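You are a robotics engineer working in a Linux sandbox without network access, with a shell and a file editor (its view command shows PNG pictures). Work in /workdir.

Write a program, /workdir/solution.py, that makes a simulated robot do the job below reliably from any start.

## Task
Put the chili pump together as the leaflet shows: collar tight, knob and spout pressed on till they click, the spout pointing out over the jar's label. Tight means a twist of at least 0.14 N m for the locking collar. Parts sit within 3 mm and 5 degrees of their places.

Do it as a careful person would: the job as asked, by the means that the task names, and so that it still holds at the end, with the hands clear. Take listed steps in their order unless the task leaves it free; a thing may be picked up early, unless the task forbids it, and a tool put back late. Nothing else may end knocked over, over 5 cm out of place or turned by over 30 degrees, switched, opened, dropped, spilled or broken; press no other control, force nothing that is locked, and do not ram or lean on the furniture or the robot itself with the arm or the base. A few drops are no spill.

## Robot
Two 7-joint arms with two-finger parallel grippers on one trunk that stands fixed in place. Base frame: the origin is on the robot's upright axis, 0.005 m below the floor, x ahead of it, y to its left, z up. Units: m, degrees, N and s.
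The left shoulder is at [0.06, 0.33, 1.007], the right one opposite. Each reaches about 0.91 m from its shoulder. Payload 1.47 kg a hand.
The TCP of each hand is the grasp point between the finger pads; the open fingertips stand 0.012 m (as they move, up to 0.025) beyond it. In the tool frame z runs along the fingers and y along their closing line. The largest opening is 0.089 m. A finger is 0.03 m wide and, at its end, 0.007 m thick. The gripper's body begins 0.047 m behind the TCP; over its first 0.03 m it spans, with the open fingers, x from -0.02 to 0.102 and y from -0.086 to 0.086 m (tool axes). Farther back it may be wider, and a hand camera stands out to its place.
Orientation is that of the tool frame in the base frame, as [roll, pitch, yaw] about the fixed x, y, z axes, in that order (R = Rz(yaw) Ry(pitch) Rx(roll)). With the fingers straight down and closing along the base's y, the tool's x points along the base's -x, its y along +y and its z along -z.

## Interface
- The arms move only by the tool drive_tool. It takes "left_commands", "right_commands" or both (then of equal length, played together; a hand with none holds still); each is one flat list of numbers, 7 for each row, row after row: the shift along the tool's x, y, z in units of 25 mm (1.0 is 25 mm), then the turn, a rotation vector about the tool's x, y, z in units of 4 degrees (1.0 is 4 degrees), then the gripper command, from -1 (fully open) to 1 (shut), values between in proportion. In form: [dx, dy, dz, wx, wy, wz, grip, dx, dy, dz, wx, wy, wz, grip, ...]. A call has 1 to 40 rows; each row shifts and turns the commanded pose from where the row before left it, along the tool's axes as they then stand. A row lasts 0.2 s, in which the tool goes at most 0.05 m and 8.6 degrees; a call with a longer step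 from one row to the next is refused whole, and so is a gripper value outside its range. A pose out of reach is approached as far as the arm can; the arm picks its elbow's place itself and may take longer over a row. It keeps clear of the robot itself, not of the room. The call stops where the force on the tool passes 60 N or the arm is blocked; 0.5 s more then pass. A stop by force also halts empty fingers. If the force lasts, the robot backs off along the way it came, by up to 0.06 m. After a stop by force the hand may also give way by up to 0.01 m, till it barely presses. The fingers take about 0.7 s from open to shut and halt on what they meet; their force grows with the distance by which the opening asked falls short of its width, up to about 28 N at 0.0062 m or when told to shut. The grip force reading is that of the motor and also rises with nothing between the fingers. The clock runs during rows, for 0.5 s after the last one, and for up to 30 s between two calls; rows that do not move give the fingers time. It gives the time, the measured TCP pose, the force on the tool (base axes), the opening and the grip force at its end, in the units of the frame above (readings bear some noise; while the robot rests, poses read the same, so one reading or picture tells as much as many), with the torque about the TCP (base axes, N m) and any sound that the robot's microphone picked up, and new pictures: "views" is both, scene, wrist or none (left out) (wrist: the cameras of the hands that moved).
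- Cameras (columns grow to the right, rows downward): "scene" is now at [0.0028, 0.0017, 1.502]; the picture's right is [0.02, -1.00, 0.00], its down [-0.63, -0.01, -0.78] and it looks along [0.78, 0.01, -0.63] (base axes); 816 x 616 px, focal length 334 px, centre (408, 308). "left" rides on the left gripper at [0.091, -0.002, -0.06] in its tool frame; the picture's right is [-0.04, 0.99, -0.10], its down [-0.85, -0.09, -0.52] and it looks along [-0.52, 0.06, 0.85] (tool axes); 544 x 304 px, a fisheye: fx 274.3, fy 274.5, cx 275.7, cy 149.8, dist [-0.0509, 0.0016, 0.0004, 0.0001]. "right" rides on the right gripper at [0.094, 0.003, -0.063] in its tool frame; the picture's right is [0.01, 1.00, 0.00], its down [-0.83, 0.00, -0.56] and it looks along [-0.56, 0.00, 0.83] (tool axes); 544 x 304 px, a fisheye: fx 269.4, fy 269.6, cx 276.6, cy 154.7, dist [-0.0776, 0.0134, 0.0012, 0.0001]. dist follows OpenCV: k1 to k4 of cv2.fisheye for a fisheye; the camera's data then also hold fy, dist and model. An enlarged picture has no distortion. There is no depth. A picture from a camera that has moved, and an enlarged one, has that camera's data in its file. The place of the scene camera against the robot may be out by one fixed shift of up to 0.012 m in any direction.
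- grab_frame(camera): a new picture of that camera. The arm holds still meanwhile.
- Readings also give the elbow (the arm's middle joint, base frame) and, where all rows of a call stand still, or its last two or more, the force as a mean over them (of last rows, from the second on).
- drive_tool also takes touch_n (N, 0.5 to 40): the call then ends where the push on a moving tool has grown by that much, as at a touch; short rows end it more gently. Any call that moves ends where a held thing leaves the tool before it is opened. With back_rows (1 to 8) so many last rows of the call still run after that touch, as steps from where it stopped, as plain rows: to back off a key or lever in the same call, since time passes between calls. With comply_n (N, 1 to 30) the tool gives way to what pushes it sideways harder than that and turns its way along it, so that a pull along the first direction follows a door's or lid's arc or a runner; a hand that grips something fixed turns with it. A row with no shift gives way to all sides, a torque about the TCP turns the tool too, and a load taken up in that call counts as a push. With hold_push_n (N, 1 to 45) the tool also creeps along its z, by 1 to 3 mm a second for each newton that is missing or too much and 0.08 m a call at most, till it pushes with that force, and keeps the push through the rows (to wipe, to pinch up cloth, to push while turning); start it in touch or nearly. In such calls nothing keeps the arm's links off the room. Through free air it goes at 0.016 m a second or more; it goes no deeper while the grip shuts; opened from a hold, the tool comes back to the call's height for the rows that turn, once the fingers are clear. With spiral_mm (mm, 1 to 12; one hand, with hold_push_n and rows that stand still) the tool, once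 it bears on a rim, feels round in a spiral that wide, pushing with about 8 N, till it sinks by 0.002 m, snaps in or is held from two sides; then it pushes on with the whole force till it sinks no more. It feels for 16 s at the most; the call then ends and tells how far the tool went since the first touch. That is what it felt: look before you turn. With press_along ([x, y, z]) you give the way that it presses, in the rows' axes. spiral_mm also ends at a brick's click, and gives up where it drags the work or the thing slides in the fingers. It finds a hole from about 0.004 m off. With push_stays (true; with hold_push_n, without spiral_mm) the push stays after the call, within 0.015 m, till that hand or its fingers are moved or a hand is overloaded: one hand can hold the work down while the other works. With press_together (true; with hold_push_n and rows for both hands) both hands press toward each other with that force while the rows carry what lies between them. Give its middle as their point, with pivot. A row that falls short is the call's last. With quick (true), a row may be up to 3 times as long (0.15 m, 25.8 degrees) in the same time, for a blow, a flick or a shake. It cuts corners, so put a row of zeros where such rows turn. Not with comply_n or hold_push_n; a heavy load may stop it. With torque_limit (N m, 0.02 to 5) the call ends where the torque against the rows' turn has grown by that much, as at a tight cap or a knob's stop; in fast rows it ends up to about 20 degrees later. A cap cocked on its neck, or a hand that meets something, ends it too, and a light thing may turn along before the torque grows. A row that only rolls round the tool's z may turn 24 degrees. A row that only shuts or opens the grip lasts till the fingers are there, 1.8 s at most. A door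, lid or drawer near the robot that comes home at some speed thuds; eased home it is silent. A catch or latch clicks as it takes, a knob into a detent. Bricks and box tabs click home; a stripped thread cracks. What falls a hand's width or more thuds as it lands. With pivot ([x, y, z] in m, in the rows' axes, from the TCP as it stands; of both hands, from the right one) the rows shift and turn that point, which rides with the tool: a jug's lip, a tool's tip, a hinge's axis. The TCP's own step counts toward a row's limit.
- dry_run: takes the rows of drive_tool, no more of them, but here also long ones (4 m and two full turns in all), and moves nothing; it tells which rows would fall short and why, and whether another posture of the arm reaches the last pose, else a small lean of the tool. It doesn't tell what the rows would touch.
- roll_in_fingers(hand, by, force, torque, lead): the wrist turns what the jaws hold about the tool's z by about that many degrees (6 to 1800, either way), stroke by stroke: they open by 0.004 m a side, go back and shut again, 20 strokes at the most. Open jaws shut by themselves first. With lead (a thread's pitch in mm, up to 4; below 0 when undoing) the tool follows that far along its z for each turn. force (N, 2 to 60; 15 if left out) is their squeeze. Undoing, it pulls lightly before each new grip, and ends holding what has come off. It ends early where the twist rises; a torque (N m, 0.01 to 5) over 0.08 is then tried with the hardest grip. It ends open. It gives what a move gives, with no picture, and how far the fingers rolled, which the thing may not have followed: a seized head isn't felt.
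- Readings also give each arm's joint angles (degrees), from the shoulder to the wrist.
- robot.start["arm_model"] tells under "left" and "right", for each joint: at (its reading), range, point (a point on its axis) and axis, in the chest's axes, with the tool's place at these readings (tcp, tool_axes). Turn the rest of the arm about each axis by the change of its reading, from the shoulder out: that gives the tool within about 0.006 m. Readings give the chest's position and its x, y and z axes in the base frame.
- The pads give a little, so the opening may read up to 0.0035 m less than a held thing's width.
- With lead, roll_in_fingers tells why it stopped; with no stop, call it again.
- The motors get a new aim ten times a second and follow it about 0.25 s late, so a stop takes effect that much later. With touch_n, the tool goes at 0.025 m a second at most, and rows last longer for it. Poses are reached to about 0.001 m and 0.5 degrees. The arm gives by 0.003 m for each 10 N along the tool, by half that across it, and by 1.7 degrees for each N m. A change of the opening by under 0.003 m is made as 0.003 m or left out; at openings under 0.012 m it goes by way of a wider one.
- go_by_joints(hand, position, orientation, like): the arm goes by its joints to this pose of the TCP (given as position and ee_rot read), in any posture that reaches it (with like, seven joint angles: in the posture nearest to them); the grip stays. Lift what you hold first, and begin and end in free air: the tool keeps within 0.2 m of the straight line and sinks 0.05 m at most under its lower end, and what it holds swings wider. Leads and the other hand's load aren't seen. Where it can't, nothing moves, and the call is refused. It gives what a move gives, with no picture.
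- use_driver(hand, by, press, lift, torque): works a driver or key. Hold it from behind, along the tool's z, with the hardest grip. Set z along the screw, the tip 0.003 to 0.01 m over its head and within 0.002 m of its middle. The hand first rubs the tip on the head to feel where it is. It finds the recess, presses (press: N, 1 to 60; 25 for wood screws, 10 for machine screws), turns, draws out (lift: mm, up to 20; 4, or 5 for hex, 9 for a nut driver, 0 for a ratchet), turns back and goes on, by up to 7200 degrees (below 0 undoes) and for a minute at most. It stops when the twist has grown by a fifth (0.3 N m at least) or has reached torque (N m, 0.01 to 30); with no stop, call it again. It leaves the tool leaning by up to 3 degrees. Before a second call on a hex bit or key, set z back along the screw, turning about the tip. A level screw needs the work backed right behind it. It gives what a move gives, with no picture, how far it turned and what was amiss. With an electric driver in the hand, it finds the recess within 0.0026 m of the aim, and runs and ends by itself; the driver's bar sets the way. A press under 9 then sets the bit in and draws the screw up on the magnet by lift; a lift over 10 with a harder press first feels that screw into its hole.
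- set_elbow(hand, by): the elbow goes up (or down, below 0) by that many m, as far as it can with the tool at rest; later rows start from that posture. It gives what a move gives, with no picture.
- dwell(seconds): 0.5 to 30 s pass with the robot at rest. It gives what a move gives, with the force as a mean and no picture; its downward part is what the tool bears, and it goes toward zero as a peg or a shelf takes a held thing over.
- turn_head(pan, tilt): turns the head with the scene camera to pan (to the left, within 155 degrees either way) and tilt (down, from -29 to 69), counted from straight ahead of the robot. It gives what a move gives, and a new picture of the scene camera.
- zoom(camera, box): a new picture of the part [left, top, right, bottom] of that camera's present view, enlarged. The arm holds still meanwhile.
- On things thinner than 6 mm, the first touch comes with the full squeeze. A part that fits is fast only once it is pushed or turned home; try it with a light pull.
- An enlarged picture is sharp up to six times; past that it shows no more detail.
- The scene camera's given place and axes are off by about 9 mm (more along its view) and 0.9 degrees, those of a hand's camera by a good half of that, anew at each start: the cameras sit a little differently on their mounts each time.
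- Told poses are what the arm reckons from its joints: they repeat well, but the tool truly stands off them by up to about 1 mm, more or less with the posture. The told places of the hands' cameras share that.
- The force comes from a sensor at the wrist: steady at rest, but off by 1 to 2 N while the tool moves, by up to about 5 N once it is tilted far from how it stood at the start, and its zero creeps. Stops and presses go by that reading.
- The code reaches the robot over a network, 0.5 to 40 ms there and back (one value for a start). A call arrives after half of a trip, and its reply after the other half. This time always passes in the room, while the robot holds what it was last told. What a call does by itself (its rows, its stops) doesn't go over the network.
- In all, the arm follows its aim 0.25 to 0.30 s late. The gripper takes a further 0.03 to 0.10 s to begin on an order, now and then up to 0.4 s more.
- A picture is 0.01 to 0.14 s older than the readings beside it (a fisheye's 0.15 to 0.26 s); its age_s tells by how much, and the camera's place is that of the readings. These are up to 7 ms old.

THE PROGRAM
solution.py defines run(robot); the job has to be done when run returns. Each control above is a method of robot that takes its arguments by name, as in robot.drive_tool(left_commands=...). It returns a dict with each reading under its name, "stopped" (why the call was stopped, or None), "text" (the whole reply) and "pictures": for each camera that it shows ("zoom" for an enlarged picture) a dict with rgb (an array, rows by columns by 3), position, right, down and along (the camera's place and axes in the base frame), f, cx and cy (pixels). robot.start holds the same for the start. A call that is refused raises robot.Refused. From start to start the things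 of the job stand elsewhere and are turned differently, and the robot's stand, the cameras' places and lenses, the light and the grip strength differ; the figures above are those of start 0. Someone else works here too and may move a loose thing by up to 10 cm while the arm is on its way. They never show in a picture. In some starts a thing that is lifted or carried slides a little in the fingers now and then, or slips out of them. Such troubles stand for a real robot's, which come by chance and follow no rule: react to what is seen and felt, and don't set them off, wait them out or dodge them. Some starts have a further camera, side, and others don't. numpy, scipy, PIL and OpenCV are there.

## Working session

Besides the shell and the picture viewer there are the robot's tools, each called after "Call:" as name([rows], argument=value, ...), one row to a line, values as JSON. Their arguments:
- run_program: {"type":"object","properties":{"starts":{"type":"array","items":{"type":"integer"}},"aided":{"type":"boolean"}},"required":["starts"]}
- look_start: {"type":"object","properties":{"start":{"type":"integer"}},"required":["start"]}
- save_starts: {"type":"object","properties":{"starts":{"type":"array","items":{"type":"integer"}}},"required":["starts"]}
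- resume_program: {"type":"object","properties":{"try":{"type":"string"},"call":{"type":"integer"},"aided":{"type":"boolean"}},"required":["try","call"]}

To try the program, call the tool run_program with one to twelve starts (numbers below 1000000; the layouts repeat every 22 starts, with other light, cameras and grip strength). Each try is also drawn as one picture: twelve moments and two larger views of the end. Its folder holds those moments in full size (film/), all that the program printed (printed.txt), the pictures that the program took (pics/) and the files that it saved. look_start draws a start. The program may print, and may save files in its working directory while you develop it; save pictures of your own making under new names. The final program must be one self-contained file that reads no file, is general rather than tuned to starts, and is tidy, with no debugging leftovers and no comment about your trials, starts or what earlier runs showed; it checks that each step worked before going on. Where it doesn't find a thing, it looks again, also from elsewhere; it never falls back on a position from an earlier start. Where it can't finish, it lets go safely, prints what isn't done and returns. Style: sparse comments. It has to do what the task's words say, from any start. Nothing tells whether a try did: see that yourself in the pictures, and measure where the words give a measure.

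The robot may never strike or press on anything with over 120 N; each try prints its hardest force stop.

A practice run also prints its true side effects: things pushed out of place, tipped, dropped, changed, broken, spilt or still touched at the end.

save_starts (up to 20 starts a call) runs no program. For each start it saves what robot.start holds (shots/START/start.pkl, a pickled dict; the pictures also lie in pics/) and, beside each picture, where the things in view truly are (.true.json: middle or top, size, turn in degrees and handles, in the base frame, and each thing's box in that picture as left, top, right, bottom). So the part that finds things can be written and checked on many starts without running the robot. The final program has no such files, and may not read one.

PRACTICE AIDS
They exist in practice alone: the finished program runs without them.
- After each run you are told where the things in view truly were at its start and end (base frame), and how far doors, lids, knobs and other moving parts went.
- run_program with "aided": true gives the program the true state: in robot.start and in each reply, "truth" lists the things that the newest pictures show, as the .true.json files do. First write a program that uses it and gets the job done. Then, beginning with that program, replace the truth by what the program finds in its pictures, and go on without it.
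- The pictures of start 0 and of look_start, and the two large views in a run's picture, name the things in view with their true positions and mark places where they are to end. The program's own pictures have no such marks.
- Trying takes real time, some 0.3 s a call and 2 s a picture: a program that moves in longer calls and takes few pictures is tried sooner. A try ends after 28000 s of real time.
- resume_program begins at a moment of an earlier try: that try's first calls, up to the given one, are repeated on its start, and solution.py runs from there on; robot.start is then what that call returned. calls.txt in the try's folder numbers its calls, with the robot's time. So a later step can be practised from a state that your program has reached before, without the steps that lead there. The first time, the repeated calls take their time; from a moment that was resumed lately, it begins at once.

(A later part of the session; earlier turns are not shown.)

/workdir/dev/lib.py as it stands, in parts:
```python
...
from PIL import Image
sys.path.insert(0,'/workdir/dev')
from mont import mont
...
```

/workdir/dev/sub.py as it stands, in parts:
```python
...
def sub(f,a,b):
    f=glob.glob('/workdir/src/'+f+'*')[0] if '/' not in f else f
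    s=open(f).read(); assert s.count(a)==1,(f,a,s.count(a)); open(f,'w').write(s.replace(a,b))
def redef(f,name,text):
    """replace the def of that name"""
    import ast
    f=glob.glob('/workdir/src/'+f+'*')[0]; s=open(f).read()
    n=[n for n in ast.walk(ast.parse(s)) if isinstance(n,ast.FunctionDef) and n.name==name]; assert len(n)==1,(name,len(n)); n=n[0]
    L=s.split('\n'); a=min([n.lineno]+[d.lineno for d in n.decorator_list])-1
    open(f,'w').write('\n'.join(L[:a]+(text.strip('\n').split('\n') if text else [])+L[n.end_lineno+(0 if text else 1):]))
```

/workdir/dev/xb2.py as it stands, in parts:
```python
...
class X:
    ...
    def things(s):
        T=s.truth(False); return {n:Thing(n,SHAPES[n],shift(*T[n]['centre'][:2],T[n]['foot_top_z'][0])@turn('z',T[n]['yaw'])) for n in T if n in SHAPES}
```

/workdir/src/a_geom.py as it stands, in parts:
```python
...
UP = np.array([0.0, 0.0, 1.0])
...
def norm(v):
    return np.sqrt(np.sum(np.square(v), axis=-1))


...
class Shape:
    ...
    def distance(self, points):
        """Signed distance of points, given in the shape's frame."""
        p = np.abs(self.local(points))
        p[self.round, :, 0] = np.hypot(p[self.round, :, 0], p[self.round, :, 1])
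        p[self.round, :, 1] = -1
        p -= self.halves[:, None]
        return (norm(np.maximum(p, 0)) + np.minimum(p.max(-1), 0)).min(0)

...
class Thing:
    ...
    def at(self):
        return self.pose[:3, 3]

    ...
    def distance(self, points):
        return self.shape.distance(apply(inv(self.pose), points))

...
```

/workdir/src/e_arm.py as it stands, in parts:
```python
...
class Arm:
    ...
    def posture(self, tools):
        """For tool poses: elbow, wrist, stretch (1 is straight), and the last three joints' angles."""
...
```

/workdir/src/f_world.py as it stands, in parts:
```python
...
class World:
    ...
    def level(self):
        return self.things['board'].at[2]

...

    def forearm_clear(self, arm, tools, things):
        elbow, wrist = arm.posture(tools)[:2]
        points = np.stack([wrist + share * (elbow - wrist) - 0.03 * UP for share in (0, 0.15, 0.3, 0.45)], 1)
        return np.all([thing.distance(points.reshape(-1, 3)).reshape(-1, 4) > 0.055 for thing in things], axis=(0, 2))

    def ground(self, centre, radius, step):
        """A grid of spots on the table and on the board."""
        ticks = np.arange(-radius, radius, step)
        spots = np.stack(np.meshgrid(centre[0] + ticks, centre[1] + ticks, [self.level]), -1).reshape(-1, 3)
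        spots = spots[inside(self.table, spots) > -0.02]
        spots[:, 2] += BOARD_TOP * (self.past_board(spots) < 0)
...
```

```bash
cd /workdir && cat src/h_rig.py src/i_eyes.py
```

```text
# ---------------------------------------------------------------- talking to the robot

def camera_pose(picture):
    left, _, right = np.linalg.svd(np.transpose([picture['right'], picture['down'], picture['along']]))
    return pose(left @ right, picture['position'])


def straight(start, goal, length=0.005, degrees=2):
    change = offset(goal, start)
    steps = int(max(norm(change[:3]) / length, np.degrees(norm(change[3:])) / degrees)) + 1
    return [nudged(start, change * k / steps) for k in range(steps + 1)]


class Rig:
    def __init__(self, robot):
        self.robot, self.state = robot, dict(robot.start)
        self.arms = [Arm(name, robot.start) for name in ('left', 'right')]
        self.grips = {arm: -1.0 for arm in self.arms}
        self.lenses = {name: robot.start['pictures'][name] for name in ('scene', 'left', 'right')}
        self.mounts = {arm.name: inv(self.tool(arm)) @ camera_pose(self.lenses[arm.name]) for arm in self.arms}
        self.corrections = {name: np.eye(4) for name in self.lenses}
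        self.clicks = 0

    def call(self, control, **arguments):
        try:
            reply = getattr(self.robot, control)(**arguments)
        except self.robot.Refused as refusal:
            raise Trouble(f'{control} was refused: {refusal}')
        self.state.update(reply)
        self.clicks += bool(re.search('heard.*(click|snap)', reply['text']))
        return reply

    def reading(self, arm, what):
        return np.array(self.state[f'{arm.name}_{what}'])

    def tool(self, arm):
        return pose(Rotation.from_euler('xyz', self.reading(arm, 'ee_rot'), degrees=True).as_matrix(),
                    self.reading(arm, 'position'))

    def width(self, arm):
        return float(self.reading(arm, 'gripper_width'))

    def roll(self, arm):
        return arm.roll_sign * self.reading(arm, 'joint angles')[6]

    def gripper(self, arm):
        return gripper(round(self.width(arm) * 1000))

    def links(self, arm):
        return arm.links(self.reading(arm, 'joint angles'))

    def rows(self, arm, steps, **options):
        """Plays steps (shift, then rotation vector, in the tool's axes); tells why it stopped, if it did."""
        rows = [[*step[:3] / 0.025, *np.degrees(step[3:]) / 4, self.grips[arm]] for step in steps]
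        for first in range(0, len(rows), 40):
            commands = {f'{arm.name}_commands': np.ravel(rows[first:first + 40]).tolist()}
            stopped = self.call('drive_tool', **commands, **options)['stopped']
            if stopped:
                return stopped

    def drive(self, arm, tools, **options):
        steps = [offset(inv(a) @ b, np.eye(4)) for a, b in zip(tools, tools[1:])]
        return self.rows(arm, [*steps, np.zeros(6)], **options)

    def move(self, arm, goal):
        stopped = self.drive(arm, straight(self.tool(arm), goal, 0.012, 5))
        if stopped or norm(self.tool(arm)[:3, 3] - goal[:3, 3]) > 0.006:
            raise Trouble(stopped or 'the hand fell short')

    def creep(self, arm, goal, force, pace=0.003):
        """Goes slowly toward the goal till something resists with that force; tells the distance left."""
        left = np.inf
        for _ in range(6):
            stopped = self.drive(arm, straight(self.tool(arm), goal, pace), touch_n=force)
            before, left = left, norm(self.tool(arm)[:3, 3] - goal[:3, 3])
            if not stopped or before - left < 0.001:
                break
        return left

    def push(self, arm, force, steps=np.zeros((6, 6)), **options):
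        """Plays steps while bearing down."""
        return self.rows(arm, steps, hold_push_n=force, press_along=(-self.tool(arm)[2, :3]).tolist(), **options)

    def torque(self, arm, centre):
        """The twist on the hand about the upright through a point."""
        return (self.reading(arm, 'torque') + np.cross(self.tool(arm)[:3, 3] - centre, self.reading(arm, 'force')))[2]

    def twist(self, arm, centre, degrees, force=0, **options):
        """Turns the hand about the upright through a point; tells whether it was stopped."""
        tool, count = self.tool(arm), int(abs(degrees) / 7) + 1
        steps = [np.r_[0, 0, 0, np.radians(degrees / count) * tool[2, :3]]] * count + [np.zeros(6)] * 2
        options['pivot'] = apply(inv(tool), centre).tolist()
        return self.push(arm, force, steps, **options) if force else self.rows(arm, steps, **options)

    def grip(self, arm, width):
        self.grips[arm] = float(np.clip(1 - 2 * width / OPEN, -1, 1))
        self.rows(arm, np.zeros((2, 6)))

    def turn_head(self, point):
        toward = point - self.lenses['scene']['position']
        reply = self.call('turn_head', pan=float(heading(toward)), tilt=float(min(angle(toward, UP) - 90, 69)))
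        self.lenses['scene'] = reply['pictures']['scene']

    def camera(self, name):
        for arm in self.arms:
            if arm.name == name:
                return self.tool(arm) @ self.mounts[name] @ self.corrections[name]
        return camera_pose(self.lenses[name]) @ self.corrections[name]

    def view(self, name, picture):
        camera = Thing(name, None, camera_pose(picture) @ self.corrections[name], (0.0002,) * 3 + (0.12,) * 3)
        view = View(picture, camera)
        for arm in self.arms:
            view.screens += [Thing('gripper', self.gripper(arm).screen, self.tool(arm)), self.links(arm)]
        return view

    def overview(self):
        return self.view('scene', self.call('grab_frame', camera='scene')['pictures']['scene'])

    def zoom(self, name, point, radius):
        """An enlarged view around a point, or None if that camera does not face it."""
        lens, local = self.lenses[name], apply(inv(self.camera(name)), point)
        if local[2] < 0.02:
            return None
        size = np.array(lens['rgb'].shape[1::-1])
        half = max(radius / local[2], 50 / lens['f']) * (np.ones(2) if 'dist' in lens else size / size[1])
        flat = local[:2] / local[2] + half * np.array([(0, 0), (-1, -1), (1, -1), (1, 1), (-1, 1)])
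        if 'dist' in lens:
            flat = cv2.fisheye.distortPoints(flat[None], np.eye(3), np.array(lens['dist'], float))[0]
        middle, *corners = flat * [lens['f'], lens.get('fy', lens['f'])] + [lens['cx'], lens['cy']]
        low, high = np.sort(corners, axis=0)[1:3]
        span = np.minimum(high - low, size)
        if (np.abs(middle - size / 2) > size / 2 + span / 4).any():
            return None
        low = np.clip(low, 0, size - span)
        return self.view(name, self.call('zoom', camera=name, box=np.r_[low, low + span].round(1).tolist())['pictures']['zoom'])

    def shoot(self, point, radius):
        return [view for view in (self.zoom(name, point, radius) for name in self.lenses) if view]


# ---------------------------------------------------------------- finding things

SURE, LIKELY = 0.58, 0.45  # shares of a thing's edges that must show
LABEL = np.array(list(itertools.product(np.linspace(-0.035, 0.035, 9), [-0.071], np.linspace(0.05, 0.09, 6))))


def rests(name, usual):
    """The ways in which a thing may be tilted as it lies."""
    if usual:
        return ON_ITS_SIDE if name == 'spout' else [np.eye(4)]
    if name in ROUND:
        return [turn('y', a) for a in ((25, 75, 90, 105) if name == 'plunger' else (22, 90, 160, 180))]
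    if name == 'spout':
        return [np.eye(4)] + [turn('y', b) @ turn('z', a) for a in (-20, 20) for b in (-115, -80, 80, 115)]
    if name == 'body':
        return [turn(axis, s * a) for axis in 'xy' for s in (-1, 1) for a in (20, 42, 62, 82, 103, 125, 148)]
    return []


def doubt_of(name):
    return (0.006, 0.006, 0.004, *(10 if name in ORDER else 0.3,) * 2, 8)


def trial(thing, views, others, reaches):
    """Fits a guess without keeping any change to the cameras; tells how well it shows."""
    stands = [view.camera.pose for view in views]
    fit([thing], views, reaches, others)
    score = agreement(thing, views, others)
    for view, stand in zip(views, stands):
        view.camera.pose = stand
    return score


class Eyes:
    def __init__(self, rig, world):
        self.rig, self.world = rig, world
        self.whites = {}

    def calibrate_hand(self, arm):
        """Finds how a hand's camera truly sits, from how it sees its own fingers."""
        rig, views = self.rig, []
        for width, sides in ((0.02, [0]), (0.055, [-1, 1]), (OPEN, [-1, 1])):
            rig.grip(arm, width)
            width, tool = rig.width(arm), rig.tool(arm)
            for side in sides:
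                view = rig.zoom(arm.name, apply(tool, (0, side * (width / 2 + 0.004), fingertip(width) - 0.016)), 0.034)
                if view:
                    view.marks, view.screens = [Thing('fingers', finger_outline(width), np.eye(4))], []
                    views.append(view)
        camera = Thing(arm.name, None, rig.mounts[arm.name], (0.006,) * 3 + (0.6,) * 3)
        for view in views:
            view.camera = camera
        camera.pose = shift(*-best_shift([(view, view.marks[0]) for view in views], 0.02, 0.00125)) @ camera.pose
        fit([], views, (0.0015, 0.001, 0.0006, 0.0004, 0.0003))
        if np.mean([agreement(view.marks[0], [view]) for view in views]) < LIKELY:
            return False
        rig.corrections[arm.name] = inv(rig.mounts[arm.name]) @ camera.pose
        return True

    def find_board(self):
        """The blue board's known size also tells how high the table is."""
        view = self.rig.overview()
        width, height = view.size
        white = np.median(view.rgb[height // 4:height // 2, width // 3:2 * width // 3].reshape(-1, 3), axis=0)
        blue = cv2.morphologyEx(colours(view, white)['blue'].astype(np.uint8), cv2.MORPH_OPEN, np.ones((3, 3)))
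        _, labels, stats, _ = cv2.connectedComponentsWithStats(blue)
        for label in 1 + np.argsort(-stats[1:, cv2.CC_STAT_AREA])[:8]:
            flat = view.on_level(np.argwhere(labels == label)[:, ::-1], view.camera.at[2] - 1) - view.camera.at
            centre, sides, yaw = cv2.minAreaRect(flat[:, :2].astype(np.float32))
            toward = np.r_[centre, -1] * 2 * BOARD_HALF[0] / max(*sides, 1e-6)
            if 0.55 * max(sides) < min(sides) < 0.9 * max(sides) and 0.6 < norm(toward) < 1.4:
                views = [self.rig.zoom('scene', view.camera.at + toward, 0.2)]
                T = shift(*view.camera.at + toward - BOARD_TOP * UP) @ turn('z', yaw + 90 * (sides[1] > sides[0]))
                boards = [Thing('board', SHAPES['board'], T @ spin, (0.03, 0.03, 0.03, 0.1, 0.1, 8)) for spin in spins((0, 180))]
                scores = [trial(board, views, (), (0.015, 0.008, 0.004, 0.002, 0.001)) for board in boards]
                if max(scores) > LIKELY:
                    self.world.things['board'] = boards[np.argmax(scores)]
                    return True
        return False

    def find_table(self):
        """The table begins at the strongest straight edge before the board, and goes on as far as its plain colour."""
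        world, view, board = self.world, self.rig.overview(), self.world.things['board']
        spots = np.stack(np.meshgrid(np.arange(0.2, 1.2, 0.004), np.arange(-1.1, 1.1, 0.004), [board.at[2]]), -1)[:, :, 0]
        pixels = view.project(spots)[0]
        above, seen = view.sample(view.blurred(1.2), pixels), view.holds(pixels)
        for screen in view.screens:
            seen[seen] = ~screen.hides(spots[seen], view.camera.at, 0.01)
        near, edges = seen & (norm(spots - board.at) < 0.5), []
        brightening = np.gradient(above.sum(-1), axis=1)[near]
        for axes in spins(np.arange(-40, 40, 0.5))[:, :2, :2]:
            steps, depths = np.histogram((spots[near] - board.at)[:, :2] @ axes[:, 0], 50, (-0.45, -0.05), weights=brightening)
            edges.append((steps.max(), board.at[:2] + depths[steps.argmax() + 1] * axes[:, 0], axes))
        _, origin, axes = max(edges, key=lambda edge: edge[0])
        depth, side = np.moveaxis((spots[..., :2] - origin) @ axes, -1, 0)
        rough = cv2.morphologyEx(above, cv2.MORPH_GRADIENT, np.ones((3, 3))).max(-1)
        plain = seen & (depth > 0) & (rough < 3 + 2 * np.percentile(rough[near & (depth > 0)], 30))
        count, labels = cv2.connectedComponents(cv2.morphologyEx(plain.astype(np.uint8), cv2.MORPH_OPEN, np.ones((5, 5))))
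        top = labels == 1 + np.bincount(labels[near], minlength=2)[1:].argmax()
        colour = above[top].mean(0)
        for patch in (labels == label for label in range(1, count)):
            if patch.sum() > 400 and depth[patch].min() < 0.05 and angle(above[patch].mean(0), colour) < 3:
                top |= patch
        top |= norm(spots - board.at) < 0.35
        corners = [origin + axes @ (d, s) for d in (0, depth[top].max()) for s in (side[top].min(), side[top].max())]
        world.set_table(corners, [arm.shoulder[:2] * [1, 1.35] + (x, 0) for arm in self.rig.arms for x in (-0.2, 0.35)])

    def match_cameras(self):
        """Brings the head's camera into line with those of the hands, by what all three see."""
        rig, world = self.rig, self.world
        board, things = world.things['board'], world.besides('leaflet')
        views = rig.shoot((board.at + world.things.get('jar', board).middle) / 2, 0.26)
        scene, *hands = views
        error = best_shift([(view, board) for view in hands], 0.056, 0.004) if len(things) == 1 else np.zeros(3)
        for item in [*things, scene.camera]:
            item.pose, item.doubt = shift(*error) @ item.pose, (0.02,) * 3 + doubt_of(item.name)[3:]
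        scene.camera.doubt = (0.012,) * 3 + (2,) * 3
        fit(things, views, (0.008, 0.005, 0.003, 0.002, 0.0015, 0.001))
        if agreement(board, hands, things) < 0.35:
            return False
        rig.corrections['scene'] = inv(camera_pose(rig.lenses['scene'])) @ scene.camera.pose
        self.find_table()
        for view in views:
            pixels = view.project(view.visible(world.ground(board.at, 0.5, 0.02), things))[0]
            self.whites[view.camera.name] = np.median(view.sample(view.rgb, pixels), axis=0)
        return True

    def tint(self, thing, views):
        """How far the knob is red and the collar dark where they are thought to be."""
        colour = {'knob': 'red', 'collar': 'dark'}.get(thing.name)
        if not colour:
            return 1
        points = thing.point(thing.shape.middle + 0.6 * (thing.shape.points - thing.shape.middle))
        seen = []
        for view in views:
            pixels = view.project(view.visible(points, self.world.besides(thing.name)))[0]
            seen += list(view.sample(colours(view, self.whites.get(view.camera.name, 128))[colour].astype(np.float32), pixels))
        return min(1, 2 * np.sum(seen) / (len(seen) + 1))

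    def score(self, thing, views):
        others = self.world.besides(thing.name)
        score = trial(thing, views, others, search_step(thing.shape) * np.array([1.5, 1, 0.5, 0.25]))
        solid = [other for other in others if other.name in ('jar', 'body', 'board', 'leaflet', *self.world.fitted)]
        sunk = -self.world.clearance(thing.point(thing.shape.points), solid).min()
        return score * self.tint(thing, views) * np.clip(1.5 - sunk / 0.012, 0, 1)

    def best_guess(self, name, views, tilts, centre, radius, height=None):
        world, best = self.world, (0, None)
        spots = world.ground(centre, radius, search_step(SHAPES[name]))
        if height is not None:
            spots[:, 2] = height
        for view in views:
            lift = 0.4 * SHAPES[name].radius * UP
            for T in search(view, name, tilts, view.visible(spots + lift, world.besides(name, 'board')) - lift):
                thing = Thing(name, SHAPES[name], T, doubt_of(name))
                best = max(best, (self.score(thing, views), thing), key=lambda guess: guess[0])
            if best[0] > SURE:
                break
        return best

    def close_views(self, thing):
        return self.rig.shoot(thing.middle, max(0.05, 1.15 * thing.shape.radius))

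    def check(self, thing):
        """Takes a fresh, close look at a thing and refines its pose; tells how well it shows."""
        views, others = self.close_views(thing), self.world.besides(thing.name)
        thing.doubt, thing.doubt_axes = doubt_of(thing.name), np.eye(3)
        score = trial(thing, views, others, (0.005, 0.003, 0.0015, 0.0008, 0.0005))
        if angle(thing.pose[:3, 2], UP) < 2:
            thing.pose = shift(*thing.middle) @ pose(levelled(thing.pose)[:3, :3]) @ shift(*-thing.shape.middle)
        return score * self.tint(thing, views)

    def confirm(self, name):
        """Whether a thing is still where it was last seen."""
        thing = copy.copy(self.world.things.get(name))
        if thing and self.check(thing) > SURE:
            self.world.things[name] = thing
            return True
        return False

    def compare(self, part, height):
        """Judges a part and what it goes into in the same pictures; gives them if the latter shows well."""
        world = self.world
        base = copy.copy(world.things['jar' if part.name == 'body' else 'body'])
        base.doubt, base.doubt_axes = doubt_of('jar'), np.eye(3)
        views = self.rig.shoot(apply(world.seat(part.name), UP * height), 0.14 if part.name == 'body' else 0.085)
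        fit([part, base], views, (0.006, 0.003, 0.0015, 0.0008, 0.0005), world.besides(base.name, part.name))
        if agreement(base, views, world.besides()) > LIKELY:
            world.things[base.name] = base
            world.reseat()
            return views

    def seek(self, name, centre, radius, usual, height=None):
        """Searches fresh pictures around a point; gives the score and the best guess."""
        score, thing = self.best_guess(name, self.rig.shoot(centre, radius), rests(name, usual), centre, 1.4 * radius, height)
        return (self.check(thing), thing) if score > 0.35 else (0, None)

    def read_label(self):
        """Turns the jar's frame so that its -y side has the label; tells whether that could be seen."""
        jar, votes = self.world.things['jar'], 0
        for view, side in itertools.product(self.close_views(jar), (1, -1)):
            points = view.visible(jar.point(LABEL * [1, side, 1]), self.world.things.values())
            if len(points) > 15:
                red = view.sample(colours(view, self.whites.get(view.camera.name, 128))['red'].astype(np.float32), view.project(points)[0])
                facing = unit(view.camera.at - points[0]) @ jar.pose[:3, 1] * -side
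                votes += side * facing * len(points) / len(LABEL) * (min(red.mean(), 0.45) / 0.15 - 1)
        if votes < 0:
            jar.pose = jar.pose @ turn('z', 180)
        return abs(votes) > 0.3
```

```bash
cd /workdir && cat src/j_job.py
```

```text
# ---------------------------------------------------------------- the job

TIGHT = 0.24  # N m, safely over what is asked
PITCH = 0.002
# A part that comes to rest higher than this above its place bears on a rim.
CAUGHT = {'body': 0.0025, 'plunger': 0.0492, 'collar': 0.008, 'knob': 0.007, 'spout': 0.007}


class Load:
    def __init__(self, arm, name, grasp, width):
        self.arm, self.name, self.grasp, self.width = arm, name, grasp, width


class Job:
    def __init__(self, robot):
        self.rig, self.world = Rig(robot), World()
        self.eyes, self.planner = Eyes(self.rig, self.world), Planner(self.world, self.rig.arms)
        self.load = None
        self.parked = set(self.rig.arms)
        self.fast = set()  # the parts that have clicked or are screwed tight

    # ------------------------------------------------------------ getting about

    def travel(self, arm, goal):
        rig, load = self.rig, self.load
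        other = next(other for other in rig.arms if other is not arm)
        self.park(other)
        self.parked.discard(arm)
        sag = (arm.posture(rig.tool(arm))[0] - rig.reading(arm, 'elbow'))[2]
        if sag > 0.03:
            rig.call('set_elbow', hand=arm.name, by=float(sag))
        things = [*self.world.besides(load and load.name), rig.links(other),
                  Thing('gripper', rig.gripper(other).shape, rig.tool(other))]
        points = rig.gripper(arm).points
        if load:
            points = np.vstack([points, apply(inv(load.grasp), SHAPES[load.name].points)])
        upright = load.grasp if load and load.name == 'body' else DOWN
        tools = self.planner.way(arm, rig.tool(arm), rig.roll(arm), goal, points, things, upright)
        time = np.linspace(0, 1, len(tools) // 3 + 2)
        stopped = rig.drive(arm, tools[np.round((len(tools) - 1) * time ** 2 * (3 - 2 * time)).astype(int)])
        self.feel_load()
        if stopped:
            raise Trouble(stopped)
        if norm(rig.tool(arm)[:3, 3] - goal[:3, 3]) > 0.002:
            rig.move(arm, goal)

    def park(self, *arms):
        for arm in arms:
            if arm not in self.parked and not (self.load and self.load.arm is arm):
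                self.travel(arm, arm.rest)
                self.rig.grip(arm, OPEN)
                self.parked.add(arm)

    def watch(self, point):
        """Lets both hands rest with their cameras facing a point."""
        for arm in self.rig.arms:
            toward = shift(*arm.rest[:3, 3]) @ turn('z', heading(point - arm.rest[:3, 3]))
            tools = np.array([toward @ turn('y', -lean) @ DOWN @ spin for lean in range(0, 31, 5) for spin in spins(range(0, 360, 5))])
            cameras = tools @ self.rig.mounts[arm.name]
            same_side = arm.posture(tools)[5] * arm.posture(arm.rest)[5] > 0
            cost = arm.strain(tools) + (angle(cameras[:, :3, 2], point - cameras[:, :3, 3]) / 12) ** 2 + 10 * ~same_side
            arm.rest = tools[cost.argmin()]
            self.parked.discard(arm)
            self.park(arm)

    def prepare(self):
        rig, eyes = self.rig, self.eyes
        for arm in rig.arms:
            self.parked.discard(arm)
            self.park(arm)
            if not eyes.calibrate_hand(arm):
                rig.move(arm, arm.rest @ turn('y', 20))
                eyes.calibrate_hand(arm)
                rig.move(arm, arm.rest)
        for y in (0, 0.3, -0.3):
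            rig.turn_head(np.mean([arm.shoulder for arm in rig.arms], axis=0) + (0.6, y, -0.2))
            if eyes.find_board():
                self.watch(self.world.things['board'].at * [1, 0.5, 1] + 0.08 * UP)
                if eyes.match_cameras():
                    return
        raise Trouble('the parts board was not found')

    # ------------------------------------------------------------ keeping track of things

    def peek(self, point):
        """Brings a free hand's camera over a point."""
        options = []
        for arm in self.rig.arms if not self.load else ():
            toward = turn('z', heading(point - arm.shoulder))
            for lean, spin in itertools.product((0, 20, 40), spins(range(-135, 136, 45))):
                turned = toward @ turn('y', -lean) @ DOWN @ spin
                camera = turned @ self.rig.mounts[arm.name]
                tool = shift(*point - camera[:3, 3] - 0.42 * camera[:3, 2]) @ turned
                options.append((arm.strain(tool) + angle(camera[:3, 2], -UP) / 10, arm, tool))
        for cost, arm, tool in sorted(options, key=lambda option: option[0])[:3]:
            if np.isfinite(cost):
                with contextlib.suppress(Trouble):
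                    return self.travel(arm, tool)

    def searches(self, name, hint):
        """Ever wider searches: near the hint, on top of the jar, all over the table, and from above."""
        world, seek = self.world, self.eyes.seek
        hint, board = np.r_[hint[:2], world.level], world.things.get('board')
        yield from (seek(name, hint, 0.17 + 2 * SHAPES[name].radius, usual) for usual in (True, False))
        if 'jar' in world.things:
            top = world.things['jar'].point((0, 0, JAR_HEIGHT + 0.003))
            yield from (seek(name, top, 0.12, usual, top[2] - 0.02 * (name == 'body')) for usual in (False, True))
        for place, usual in itertools.product(((0.05, -0.4, 0), (0.05, 0.45, 0), (0.35, 0, 0)), (True, False)):
            yield seek(name, (board.at if board else hint) + place, 0.25, usual)
        for thing in (world.things[other] for other in ('jar', 'board') if other in world.things):
            behind = thing.at + 0.08 * unit(thing.at * [1, 1, 0])
            self.peek(behind)
            yield from (seek(name, behind, 0.2, usual) for usual in (True, False))

    def discover(self, name, hint, patience=None):
        best = (0, None)
        for guess in itertools.islice(self.searches(name, hint), patience):
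            best = max(best, guess, key=lambda guess: guess[0])
            if best[0] > SURE:
                break
        return best[1] if best[0] > LIKELY else None

    def find(self, name):
        """Makes sure of where a loose thing is now."""
        world = self.world
        if self.eyes.confirm(name):
            return
        self.park(*self.rig.arms)
        if self.eyes.confirm(name):
            return
        thing = self.discover(name, (world.things.pop(name, None) or world.things['board']).middle)
        if not thing:
            raise Trouble(f'the {name} was not found')
        world.things[name] = thing

    def find_jar(self):
        self.find('jar')
        for side in (0.15, -0.15, 0):
            if self.eyes.read_label():
                return
            self.peek(self.world.things['jar'].point((0, side, 0)))
        del self.world.things['jar']
        raise Trouble('the label was not seen')

    def find_pump(self):
        """Makes sure of where the jar is, with the parts that are in it."""
        world, eyes = self.world, self.eyes
        if not eyes.confirm('body' if world.fitted else 'jar'):
            self.park(*self.rig.arms)
            if not world.fitted:
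                self.find_jar()
            elif not eyes.confirm('body'):
                last = {part: world.things.pop(part) for part in ('jar', *world.fitted)}
                pump = self.discover('pump', last['jar'].at)
                world.things.update(last)
                if not pump:
                    raise Trouble('the jar was not found')
                world.things['body'] = make('body', pump.pose @ SEATS['body'])
        world.reseat()

    # ------------------------------------------------------------ holding

    def feel_load(self):
        load = self.load
        if load:
            self.world.things[load.name] = make(load.name, self.rig.tool(load.arm) @ inv(load.grasp))
            if self.rig.width(load.arm) < min(load.width - 0.005, 0.012):
                self.load = None
                raise Trouble(f'the {load.name} is not in the fingers')

    def held(self):
        """The held part, free to have slid and swung between the pads."""
        self.feel_load()
        part = self.world.things[self.load.name]
        part.doubt, part.doubt_axes = (0.006, 0.0003, 0.006, 0.7, 8, 0.7), self.rig.tool(self.load.arm)[:3, :3]
        return part

    def look_at_load(self):
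        load, part = self.load, self.held()
        tool, views, best = self.rig.tool(load.arm), self.eyes.close_views(part), (0, None)
        pads = tool @ shift(z=fingertip(load.width) - 0.012)
        for swung in sorted(range(-90, 91, 10), key=abs):
            guess = copy.copy(part)
            guess.pose = pads @ turn('y', swung) @ inv(pads) @ part.pose
            score = trial(guess, views, self.world.besides(), (0.012, 0.006, 0.003, 0.0015, 0.0008)[part.name != 'body':])
            best = max(best, (score, guess), key=lambda guess: guess[0])
            if score > SURE:
                break
        if best[0] > LIKELY:
            load.grasp = inv(best[1].pose) @ tool
        self.feel_load()

    def close_on(self, arm, tool, width):
        if self.rig.creep(arm, tool, 5) > 0.0035:
            self.withdraw(arm, width)
            raise Trouble('the fingers met something on their way')
        self.rig.grip(arm, 0)
        if not -0.0045 < self.rig.width(arm) - width < 0.0025:
            self.withdraw(arm, width)
            raise Trouble('the grip is not as wide as the part')

    def withdraw(self, arm, width):
        self.rig.grip(arm, max(width, self.rig.width(arm) - 0.008) + SPARE)
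        self.load = None
        self.rig.drive(arm, straight(self.rig.tool(arm), backed(self.rig.tool(arm)), 0.012))

    def take(self, name):
        world, rig = self.world, self.rig
        for _ in range(4):
            choice, planned = self.planner.pick(name), world.things[name].pose
            arm, tool, width = choice.arm, choice.tools[0], choice.width
            grasp = inv(planned) @ tool
            rig.grip(arm, width + SPARE)
            self.travel(arm, backed(tool))
            for thing in world.besides(name, 'leaflet', *world.fitted):
                if thing.distance(tool[None, :3, 3])[0] < 0.06:
                    self.eyes.confirm(thing.name)
            self.find(name)
            world.rest_on_table(name)
            tool = world.things[name].pose @ grasp
            if gap(name, planned, world.things[name].pose) < 0.01 and np.isfinite(self.planner.tightness(name, tool, width, 0.15)):
                rig.move(arm, backed(tool, 0.035))
                self.close_on(arm, tool, width)
                self.load = Load(arm, name, grasp, width)
                return
        raise Trouble(f'the {name} cannot be gripped')

    def lift(self):
        load, part = self.load, self.held()
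        if not self.world.entered(load.name):
            self.rig.drive(load.arm, straight(self.rig.tool(load.arm), lifted(part) @ load.grasp, 0.008, 3))
        self.look_at_load()

    def set_down(self, tool):
        """Sets the held part on the table, as it was planned to lie there."""
        load = self.load
        lying = tool @ inv(load.grasp)
        self.travel(load.arm, shift(z=LIFT) @ tool)
        self.look_at_load()
        self.rig.drive(load.arm, straight(self.rig.tool(load.arm), shift(z=0.015) @ lying @ load.grasp))
        self.rig.creep(load.arm, shift(z=-0.008) @ lying @ load.grasp, 4)

    def align(self, yaw, height):
        """Brings the held part over its place, judging both in the same pictures; gives the tool pose at that place."""
        world, rig, load = self.world, self.rig, self.load
        for _ in range(3):
            part = self.held()
            views = self.eyes.compare(part, ENTRY[load.name])
            if not views:
                return None
            if agreement(part, views, world.besides()) > LIKELY:
                load.grasp = inv(part.pose) @ rig.tool(load.arm)
            else:
                self.look_at_load()
            home = world.seat(load.name) @ turn('z', yaw) @ load.grasp
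            hover = shift(z=height) @ home
            if load.name in ('collar', 'knob'):
                rod = world.things['plunger']
                rod.doubt = (0.0003, 0.0003, 0.002, 0.7, 0.7, 0)
                trial(rod, views, world.besides(), (0.002, 0.001, 0.0005))
                hover = shift(*(rod.point(0.1 * UP) - world.seat('knob')[:3, 3])[:2]) @ hover
            error = offset(hover, rig.tool(load.arm))
            if norm(error[:2]) > 0.0004 or np.degrees(norm(error[3:])) > 0.6:
                rig.drive(load.arm, straight(rig.tool(load.arm), hover))
            if norm(error[:2]) < 0.0015 and np.degrees(norm(error[3:])) < 2:
                return home

    def sink(self, home):
        """Lowers the held part into its place, feeling for the way in where it bears on a rim."""
        rig, arm, name = self.rig, self.load.arm, self.load.name
        unloaded = rig.reading(arm, 'force')
        for attempt in range(3):
            if attempt:
                rig.push(arm, 8, spiral_mm=3)
                home = shift(*(rig.tool(arm) - home)[:2, 3]) @ home
            rig.creep(arm, shift(z=-0.006) @ home, 3.5, 0.002)
            self.feel_load()
            if (rig.tool(arm) - home)[2, 3] < CAUGHT[name]:
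                if name == 'plunger':
                    self.bear(arm, name, home, unloaded)
                return True
        return False

    def bear(self, arm, name, home, unloaded):
        """Pushes a part down, ever harder, till it is home. Side force is eased off, and a part that sticks is rocked."""
        rig, clicks, force, stalls = self.rig, self.rig.clicks, 13, 0
        phases = np.linspace(0, 4 * np.pi, 11)
        rocking = np.diff(np.c_[np.cos(phases), np.sin(phases), 0 * phases] * np.sin(phases / 4)[:, None], axis=0)
        while stalls < 3 and rig.clicks == clicks:
            tool = rig.tool(arm)
            high, side = (tool - home)[2, 3], (rig.reading(arm, 'force') - unloaded)[:2]
            if high < (0.0015 if name == 'plunger' else -0.006):
                break
            steps = np.c_[0 * rocking, np.radians(0.7 * stalls + (name == 'plunger')) * rocking]
            steps += np.r_[np.clip(0.0003 * side, -0.002, 0.002), -0.005 * stalls, 0.7 * offset(home, tool)[3:]] / len(steps)
            rig.push(arm, force, steps @ np.kron(np.eye(2), tool[:3, :3]),
                     pivot=apply(inv(home), self.world.seat(name)[:3, 3]).tolist())
            sunk = (tool - rig.tool(arm))[2, 3]
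            stalls += force == 45 and sunk < 0.001
            force = min(force + 8 * (sunk < 0.005), 45)
        rig.push(arm, max(1, unloaded[2] + 1))

    def deliver(self):
        world, rig, load = self.world, self.rig, self.load
        for attempt in range(5):
            if attempt:
                self.find_pump()
            tool, on_pump = self.planner.place(load)
            if not on_pump:
                return self.set_down(tool)
            yaw, rise = heading((inv(world.seat(load.name)) @ tool @ inv(load.grasp))[:3, 0]), world.rise(load.name)
            if load.name == 'spout' and not attempt:
                with contextlib.suppress(Trouble):
                    self.travel(load.arm, shift(z=0.12) @ tool)  # for a look before going down beside the knob
                continue
            if not world.entered(load.name):
                self.travel(load.arm, shift(z=rise) @ tool)
            home = self.align(yaw, rise)
            if home is not None and load.name == 'body' and rig.creep(load.arm, shift(z=0.016) @ home, 5) < 0.004:
                home = self.align(yaw, 0.014)
            if home is not None:
                if self.sink(home):
                    return
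                rig.move(load.arm, shift(z=0.012) @ rig.tool(load.arm))
                self.feel_load()
        raise Trouble(f'the {load.name} does not go into its place')

    # ------------------------------------------------------------ making fast

    def stroke(self, name, sweeps):
        """The best grasp for turning a part by one of the sweeps, and that sweep."""
        starts, grasps, choices = twins(name, self.world.things[name].pose), grasps_of(name), {}
        for arm, (sweep, extra) in itertools.product(self.rig.arms, sweeps.items()):
            stages = [self.planner.options(arm, name, starts @ spin, grasps, 0, extra)
                      for spin in spins(np.linspace(0, sweep, int(abs(sweep)) // 30 + 2))]
            stages[0].cost = np.mean([stage.cost for stage in stages], axis=0)
            choices[self.planner.choose(arm, name, stages[0])] = sweep
        best = best_of(choices, f'no hand can turn the {name}')
        return best.arm, inv(self.world.things[name].pose) @ best.tools[0], best.width, choices[best]

    def tighten(self):
        """Screws the collar down, then nips it up. Bearing on it keeps the jar from turning along."""
        world, rig = self.world, self.rig
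        high, snug = world.misfit('collar')[1], False
        collar = world.things['collar'] = make('collar', shift(z=high) @ world.seat('collar'))
        arm, grasp, width, sweep = self.stroke('collar', {-165: 0, -105: 0.4, -60: 1, -30: 3})
        rig.grip(arm, width + SPARE)
        self.travel(arm, backed(collar.pose @ grasp))
        for _ in range(int(2000 / -sweep)):
            if 'collar' in self.fast or not self.eyes.confirm('body'):
                break
            collar.pose = pose(collar.pose[:3, :3], world.seat('collar')[:3, 3] + high * UP)
            unloaded, zero = rig.reading(arm, 'force'), rig.torque(arm, collar.at)
            self.close_on(arm, collar.pose @ grasp, width)
            if snug:
                for _ in range(14):
                    rig.twist(arm, collar.at, -2, 16)
                    if rig.torque(arm, collar.at) - zero > TIGHT:
                        self.fast.add('collar')
                        break
                snug = False
            else:
                snug = rig.twist(arm, collar.at, sweep, 10, torque_limit=0.12)
                high = max(high + sweep / 360 * PITCH, 0)
            rig.push(arm, max(1, unloaded[2] + 1))
            rig.grip(arm, width + SPARE)
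            rig.twist(arm, collar.at, wrap(heading((collar.pose @ grasp @ inv(rig.tool(arm)))[:3, 0])))
        self.withdraw(arm, width)

    def swivel(self):
        """Turns the spout on its nipple till it points out over the label."""
        world, rig = self.world, self.rig
        _, high, _, yaw = world.misfit('spout')
        world.things['spout'].pose = world.seat('spout') @ shift(z=high) @ turn('z', yaw)
        arm, grasp, width, _ = self.stroke('spout', {-yaw: 0})
        rig.grip(arm, width + SPARE)
        self.travel(arm, backed(world.things['spout'].pose @ grasp))
        if self.eyes.confirm('body') and self.eyes.confirm('spout'):
            _, high, _, yaw = world.misfit('spout')
            self.close_on(arm, world.seat('spout') @ shift(z=high) @ turn('z', yaw) @ grasp, width)
            for _ in range(3):
                rig.twist(arm, world.seat('spout')[:3, 3], -yaw)
                world.things['spout'].pose = world.seat('spout') @ shift(z=high)
                if not (self.eyes.confirm('body') and self.eyes.confirm('spout')) or abs(yaw := world.misfit('spout')[3]) < 1:
                    break
            self.withdraw(arm, width)

    def press(self, name):
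        """Presses a part home with the shut fingertips."""
        world, rig, planner = self.world, self.rig, self.planner
        crown = {'plunger': (0, 0, 0.1), 'knob': (0, 0, 0.023), 'spout': (0, -0.011, 0.061)}[name]
        pokes = Grasps([(shift(*crown) @ spin @ turn('y', tilt) @ DOWN @ shift(z=-fingertip(0)), -SPARE, abs(tilt) / 15)
                        for tilt in range(-28, 29, 7) for spin in spins(range(0, 360, 30))])
        part, high = levelled(world.things[name].pose), world.misfit(name)[1]
        best = best_of([planner.choose(arm, name, planner.options(arm, name, part[None], pokes, 0.025)) for arm in rig.arms],
                       f'no hand can press the {name}')
        arm, poke = best.arm, inv(part) @ best.tools[0]
        rig.grip(arm, 0)
        self.travel(arm, shift(z=0.025) @ levelled(world.things[name].pose) @ poke)
        if self.eyes.confirm(name):
            touching, unloaded = levelled(world.things[name].pose) @ poke, rig.reading(arm, 'force')
            rig.move(arm, shift(z=0.008) @ touching)
            rig.creep(arm, shift(z=-0.01) @ touching, 4)
            self.bear(arm, name, shift(z=-high) @ rig.tool(arm), unloaded)
            rig.drive(arm, straight(rig.tool(arm), shift(z=0.04) @ rig.tool(arm), 0.008))

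    # ------------------------------------------------------------ the steps

    def advance(self, name):
        """Does the next thing that a part needs; tells whether it needs nothing more."""
        world, clicks = self.world, self.rig.clicks
        self.find_pump()
        self.find(name)
        if world.entered(name):
            self.eyes.compare(world.things[name], SHAPES[name].middle[2])
        sideways, high, tilt, yaw = world.misfit(name)
        if not world.entered(name) or name == 'body' and (max(sideways, high) > 0.003 or max(tilt, abs(yaw)) > 3):
            self.fast.discard(name)
            self.take(name)
            self.lift()
            self.deliver()
            self.feel_load()
            self.withdraw(self.load.arm, self.load.width)
        elif name == 'spout' and abs(yaw) > 2.5:
            self.swivel()
        elif name == 'collar' and (name not in self.fast or high > 0.002):
            self.tighten()
        elif name != 'body' and (high > 0.002 or name != 'plunger' and name not in self.fast):
            self.press(name)
        else:
            return True
        if self.rig.clicks > clicks and name != 'collar':
            self.fast.add(name)
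        return False

    def let_go(self):
        """Puts down whatever is held, on a free spot if there is a way to one."""
        with contextlib.suppress(Trouble):
            if self.load and not self.world.entered(self.load.name):
                self.set_down(self.planner.lay_aside(self.load))
        if self.load:
            arm, width = self.load.arm, self.load.width
            self.rig.creep(arm, shift(z=self.world.level - self.rig.tool(arm)[2, 3]) @ self.rig.tool(arm), 4)
            with contextlib.suppress(Trouble):
                self.feel_load()
            self.withdraw(arm, width)

    def install(self, name):
        for _ in range(14):
            try:
                if self.advance(name):
                    return self.world.fitted.append(name)
            except Trouble as trouble:
                print(f'{name}: {trouble}')
                self.let_go()
        raise Trouble(f'the {name} could not be fitted')

    def survey(self):
        world = self.world
        for name in ('body', 'jar', 'leaflet', *ORDER[1:]):
            thing = self.discover(name, world.things['board'].at, 2)
            if thing:
                world.things[name] = thing
            if thing and name == 'jar':
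                self.watch((thing.middle + world.things['board'].middle) / 2 + 0.04 * UP)
                self.eyes.match_cameras()
        self.find_jar()

    def assemble(self):
        self.prepare()
        self.survey()
        for name in ORDER:
            self.install(name)


def run(robot):
    job = Job(robot)
    try:
        job.assemble()
    except Trouble as trouble:
        print(f'Stopped: {trouble}.')
    with contextlib.suppress(Trouble):
        job.park(*job.rig.arms)
    missing = [name for name in ORDER if name not in job.world.fitted]
    print('Not done: ' + ', '.join(missing) + '.' if missing else 'The pump is put together.')
```

```bash
cd /workdir && cat dev/x4.py dev/debug.py dev/t2.py dev/mk.sh dev/l.sh dev/sub.py dev/tail.py
```

```text
def _tr(n):
    t=_D['truth'].get(n); return t and f"{n} {t['centre']} y{t['yaw']} t{t['tilt']}"
def install(self,name):
    for _ in range(6):
        if self.advance(name): return self.world.fitted.append(name)
    raise Trouble('x')
Job.install=install
def assemble(self,_old=Job.assemble):
    _old(self); rig,world=self.rig,self.world
    _log('EXP swivel after snap'); world.fitted.remove('spout')
    arm, grasp, width, _ = self.stroke('spout', {-15: 0})
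    rig.grip(arm, width + SPARE); T=world.things['spout'].pose; self.travel(arm, backed(T @ grasp)); z=rig.torque(arm,T[:3,3]); self.close_on(arm,T@grasp,width)
    for i in range(7):
        rig.twist(arm,T[:3,3],-2,12); _log('EXP',round(rig.torque(arm,T[:3,3])-z,3),_tr('spout'),_tr('body'))
    rig.push(arm,1); self.withdraw(arm,width); self.find_pump()
    arm, grasp, width, _ = self.stroke('collar', {-60: 0})
    rig.grip(arm, width + SPARE); T=world.things['collar'].pose; self.travel(arm, backed(T @ grasp)); z=rig.torque(arm,T[:3,3]); self.close_on(arm,T@grasp,width)
    for i in range(15):
        rig.twist(arm,T[:3,3],-4,20); _log('EXP',round(rig.torque(arm,T[:3,3])-z,3),_tr('collar'),_tr('body'))
    rig.push(arm,1); self.withdraw(arm,width)
Job.assemble=assemble


# ======== dev hooks
import time as _t, pickle as _p, traceback as _tb
np.set_printoptions(precision=4, suppress=True, linewidth=170)
_D = dict(n=0, truth={}, views=[], job=None, depth=0)
def _log(*a):
    with open('log.txt', 'a') as f: print(f"{_D['job'].rig.state['time_s']:6.1f}" if _D['job'] else '', ' ' * _D['depth'], *a, file=f)
def _pz(T): return f"{T[:3,3].round(4)} lean {angle(T[:3,2],UP):.1f}@{heading(T[:3,2]):.0f} x@{heading(T[:3,0]):.1f}"
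_call = Rig.call
def call(self, control, **k):
    r = _call(self, control, **k)
    for t in r.get('truth') or []: _D['truth'][t['name'].split()[-1]] = t
    if control not in ('zoom', 'grab_frame'):
        h = k.get('hand') or ('left' if 'left_commands' in k else 'right')
        extra = [l.split('; the commanded')[0].replace('the force on the tool changed by as much as was asked', 'TOUCH') for l in r['text'].split('\n') if not l.startswith(('left_', 'right_', 'chest', 'head', 'time_s', 'stops so far', 'truth', 'left joints', 'right joints'))]
        o = {a: b for a, b in k.items() if not a.endswith('commands') and a not in ('pivot', 'press_along')}
        _log('.', h[0], len(k.get(h + '_commands', [])) // 7, o or '', r[h + '_position'], r[h + '_ee_rot'], 'F', r[h + '_force'], 'Mz', r[h + '_torque'][2], 'w', r[h + '_gripper_width'], *extra)
    return r
Rig.call = call
def _draw(tag, views, things):
    ims = []
    for v in views:
        im = v.rgb.copy()
        for t in things:
            for p in v.trace(t, _D['job'].world.besides())[2]: cv2.circle(im, tuple(int(x) for x in np.round(p * 16)), 14, (0, 255, 0), -1, cv2.LINE_AA, 4)
        ims.append(np.pad(im, ((0, max(0, 616 - im.shape[0])), (0, 0), (0, 0)))[:616])
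    _D['n'] += 1
    if ims: cv2.imwrite(f"d{_D['n']:03d}_{tag}.jpg", np.hstack(ims)[..., ::-1], [1, 80])
    return f"d{_D['n']:03d}"
_shoot = Rig.shoot
def shoot(self, *a):
    _D['views'] = _shoot(self, *a); return _D['views']
Rig.shoot = shoot
def _err(t):
    tr = _D['truth'].get(t.name)
    return '' if not tr else f"err {((t.middle - tr['centre']) * 1000).round(1)} true yaw {tr['yaw']} tilt {tr['tilt']}"
def _wrap(cls, name, after=None, before=None):
    f = getattr(cls, name)
    def g(self, *a, **k):
        if cls is Job: _D['job'] = self if hasattr(self, 'rig') else None
        if before is not False: _log(name, before(self, *a) if before else '')
        _D['depth'] += 1; t0 = _t.process_time()
        try: r = f(self, *a, **k)
        except Trouble as e:
            if not hasattr(e, 'seen'): e.seen = 1; _log('TROUBLE in', name, e)
            raise
        finally: _D['depth'] -= 1
        if after: _log(name, '->', after(self, r, *a), f'{_t.process_time() - t0:.1f}s')
        return r
    setattr(cls, name, g)
def _dump(tag):
    j = _D['job']; w = j.world
    _p.dump(dict(things={n: t.pose for n, t in w.things.items()}, fitted=w.fitted, level=w.level, table=w.table, room=w.room, tools=[j.rig.tool(a) for a in j.rig.arms],
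                 load=j.load and (j.load.arm.name, j.load.name, j.load.grasp, j.load.width)), open(f"w{_D['n']:03d}_{tag}.pkl", 'wb')); return f"w{_D['n']:03d}"
_wrap(Eyes, 'calibrate_hand', lambda s, r, arm: (r, (offset(s.rig.corrections[arm.name], np.eye(4)) * [1000, 1000, 1000, 57.3, 57.3, 57.3]).round(2)), False)
_wrap(Eyes, 'match_cameras', lambda s, r: (r, s.world.level, (offset(s.rig.corrections['scene'], np.eye(4)) * [1000, 1000, 1000, 57.3, 57.3, 57.3]).round(2), list(s.world.things), _draw('survey', _D['views'], s.world.besides())), False)
_wrap(Eyes, 'check', lambda s, r, t: f"{t.name} {r:.2f} {_pz(t.pose)} {_err(t)} {_draw(t.name, _D['views'], [t])}", False)
_wrap(Eyes, 'best_guess', lambda s, r, n, v, tilts, *a: f"{n} {len(tilts)} {r[0]:.2f}", False)
_wrap(Planner, 'pick', lambda s, r, *a: (r.arm.name, round(r.cost, 2), _pz(r.tools[0]), _pz(r.tools[1])), lambda s, *a: _dump('pick'))
_wrap(Planner, 'place', lambda s, r, *a: (_pz(r[0]), r[1]), lambda s, *a: _dump('place'))
_wrap(Job, 'prepare')
_wrap(Job, 'travel', None, lambda s, arm, g: arm.name + ' ' + _pz(g))
_wrap(Job, 'advance', lambda s, r, n: (n, r, np.round(s.world.misfit(n), 4)), lambda s, n: n)
_wrap(Job, 'look_at_load', lambda s, r: f"{agreement(s.world.things[s.load.name], _D['views'], s.world.besides()):.2f} {_pz(s.world.things[s.load.name].pose)} {_err(s.world.things[s.load.name])} {_draw('load', _D['views'], [s.world.things[s.load.name]])}", False)
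_wrap(Job, 'align', lambda s, r, *a: f"{r is not None and _pz(r)} {_draw('align', _D['views'], [s.world.things[n] for n in {s.load.name, 'body'}])}")
_wrap(Job, 'sink', lambda s, r, h: (r, round((s.rig.tool(s.load.arm) - h)[2, 3], 4)))
_wrap(Job, 'stroke', lambda s, r, *a: (r[0].name, _pz(r[1]), r[3]), False)
for _n in ('bear', 'tighten', 'swivel', 'press', 'let_go', 'set_down', 'peek'): _wrap(Job, _n)
from lib import *
import time
def loadworld(f):
    w=pickle.load(open(f,'rb')); W=World(); W.things={n:make(n,T) for n,T in w['things'].items()}; W.table,W.room,W.fitted=w['table'],w['room'],list(w['fitted']); W.w=w; return W
def world(s):
    W=loadworld(f'../rec/w{s}.pkl'); T=pickle.load(open(f'../rec/{s}.pkl','rb'))['truth']; T['board']=T['jar']
    for n,t in W.things.items():
        if 0: t.pose=shift(z=T[n]['foot_top_z'][0]-t.point(t.shape.points)[:,2].min())@t.pose
    return W
def getarms(s): d=pickle.load(open(f'/workdir/shots/{s%22}/start.pkl','rb')); return [Arm(h,d) for h in ('left','right')]
def pz(T): return f"{angle(T[:3,2],-UP):.0f}@{heading(T[:3,2]):.0f}"
def one(s):
    arms=getarms(s); W=world(s); P=Planner(W,arms); out=f'{s:2}'
    for n in ORDER:
        t0=time.time(); out+=f' |{n[:2]}'
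        try:
          for k in range(4):
            c=P.pick(n); arm,tool,w=c.arm,c.tools[0],c.width; L=Load(arm,n,inv(W.things[n].pose)@tool,w); t2,on=P.place(L)
            out+=f" {arm.name[0]}{'T' if w==.01 else ''} {pz(tool)}>{pz(t2)} ({c.cost:.1f})"; W.things[n].pose=t2@inv(L.grasp)
            if on: break
          if n=='spout': out+=f' yaw{W.misfit(n)[3]:.0f} {time.time()-t0:.0f}s'
        except Trouble as e: out+=' FAIL '+str(e)[:12]
        W.things[n].pose=W.seat(n); W.fitted.append(n)
    return out
if __name__=='__main__':
  for n in ORDER: grasps_of(n)
  import multiprocessing as mp
  with mp.Pool(2) as P:
    for o in P.imap(one,[int(a) for a in sys.argv[1:]] or [k for k in range(22) if os.path.exists(f'../rec/w{k}.pkl')]): print(o,flush=True)
#!/bin/bash
cd /workdir; if [ "$1" = final ]; then cat src/*.py > solution.py; else cat src/*.py dev/debug.py $@ dev/tail.py > solution.py; fi; python -m py_compile solution.py; wc -l solution.py
#!/bin/bash
# l.sh start : log of the newest run of that start
cat $(ls -d /workdir/runs/*_start$1 | tail -1)/log.txt
import glob
def sub(f,a,b):
    f=glob.glob('/workdir/src/'+f+'*')[0] if '/' not in f else f
    s=open(f).read(); assert s.count(a)==1,(f,a,s.count(a)); open(f,'w').write(s.replace(a,b))
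def redef(f,name,text):
    """replace the def of that name"""
    import ast
    f=glob.glob('/workdir/src/'+f+'*')[0]; s=open(f).read()
    n=[n for n in ast.walk(ast.parse(s)) if isinstance(n,ast.FunctionDef) and n.name==name]; assert len(n)==1,(name,len(n)); n=n[0]
    L=s.split('\n'); a=min([n.lineno]+[d.lineno for d in n.decorator_list])-1
    open(f,'w').write('\n'.join(L[:a]+(text.strip('\n').split('\n') if text else [])+L[n.end_lineno+(0 if text else 1):]))
_run = run
def run(robot):
    try: _run(robot)
    except Exception as e:
        _log(_tb.format_exc()); print('CRASH', repr(e)[:80])
```

```bash
cd /workdir && cat > /tmp/e.py <<'E'
import sys; sys.path.insert(0,'/workdir/dev')
from sub import *
sub('f',"return self.things['board'].at[2]","return self.things['board'].at[2] if 'board' in self.things else 0")
redef('f','forearm_clear','''
    def forearm_clear(self, arm, tools, things):
        elbow, wrist = arm.posture(tools)[:2]
        points = np.vstack([wrist + share * (elbow - wrist) - 0.03 * UP for share in (0, 0.15, 0.3, 0.45)])
        clear = np.ones(len(points), bool)
        for thing in things:
            near = norm(points - thing.middle) < thing.shape.radius + 0.055
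            clear[near] &= thing.distance(points[near]) > 0.055
        return clear.reshape(4, -1).all(0)
''')
E
python /tmp/e.py; dev/mk.sh dev/x4.py; cd dev; timeout 300 python t2.py 21 8
```

```text
2007 solution.py
21 |bo l 10@47>10@-21 (0.1) |pl l 10@-30>10@-21 (0.3) |co l 0@-42>0@110 (0.0) |kn r 30@60>30@39 (1.2) |sp l 39@-72>60@-22 (5.5) yaw-0 0s
 8 |bo l 0@27>0@-120 (0.0) |pl l 0@-142>0@-120 (0.0) |co l 6@17>20@-14 (0.2) |kn l 0@-10>0@-120 (0.1) |sp l 49@-90>50@137 (5.0) yaw-60 0s
```

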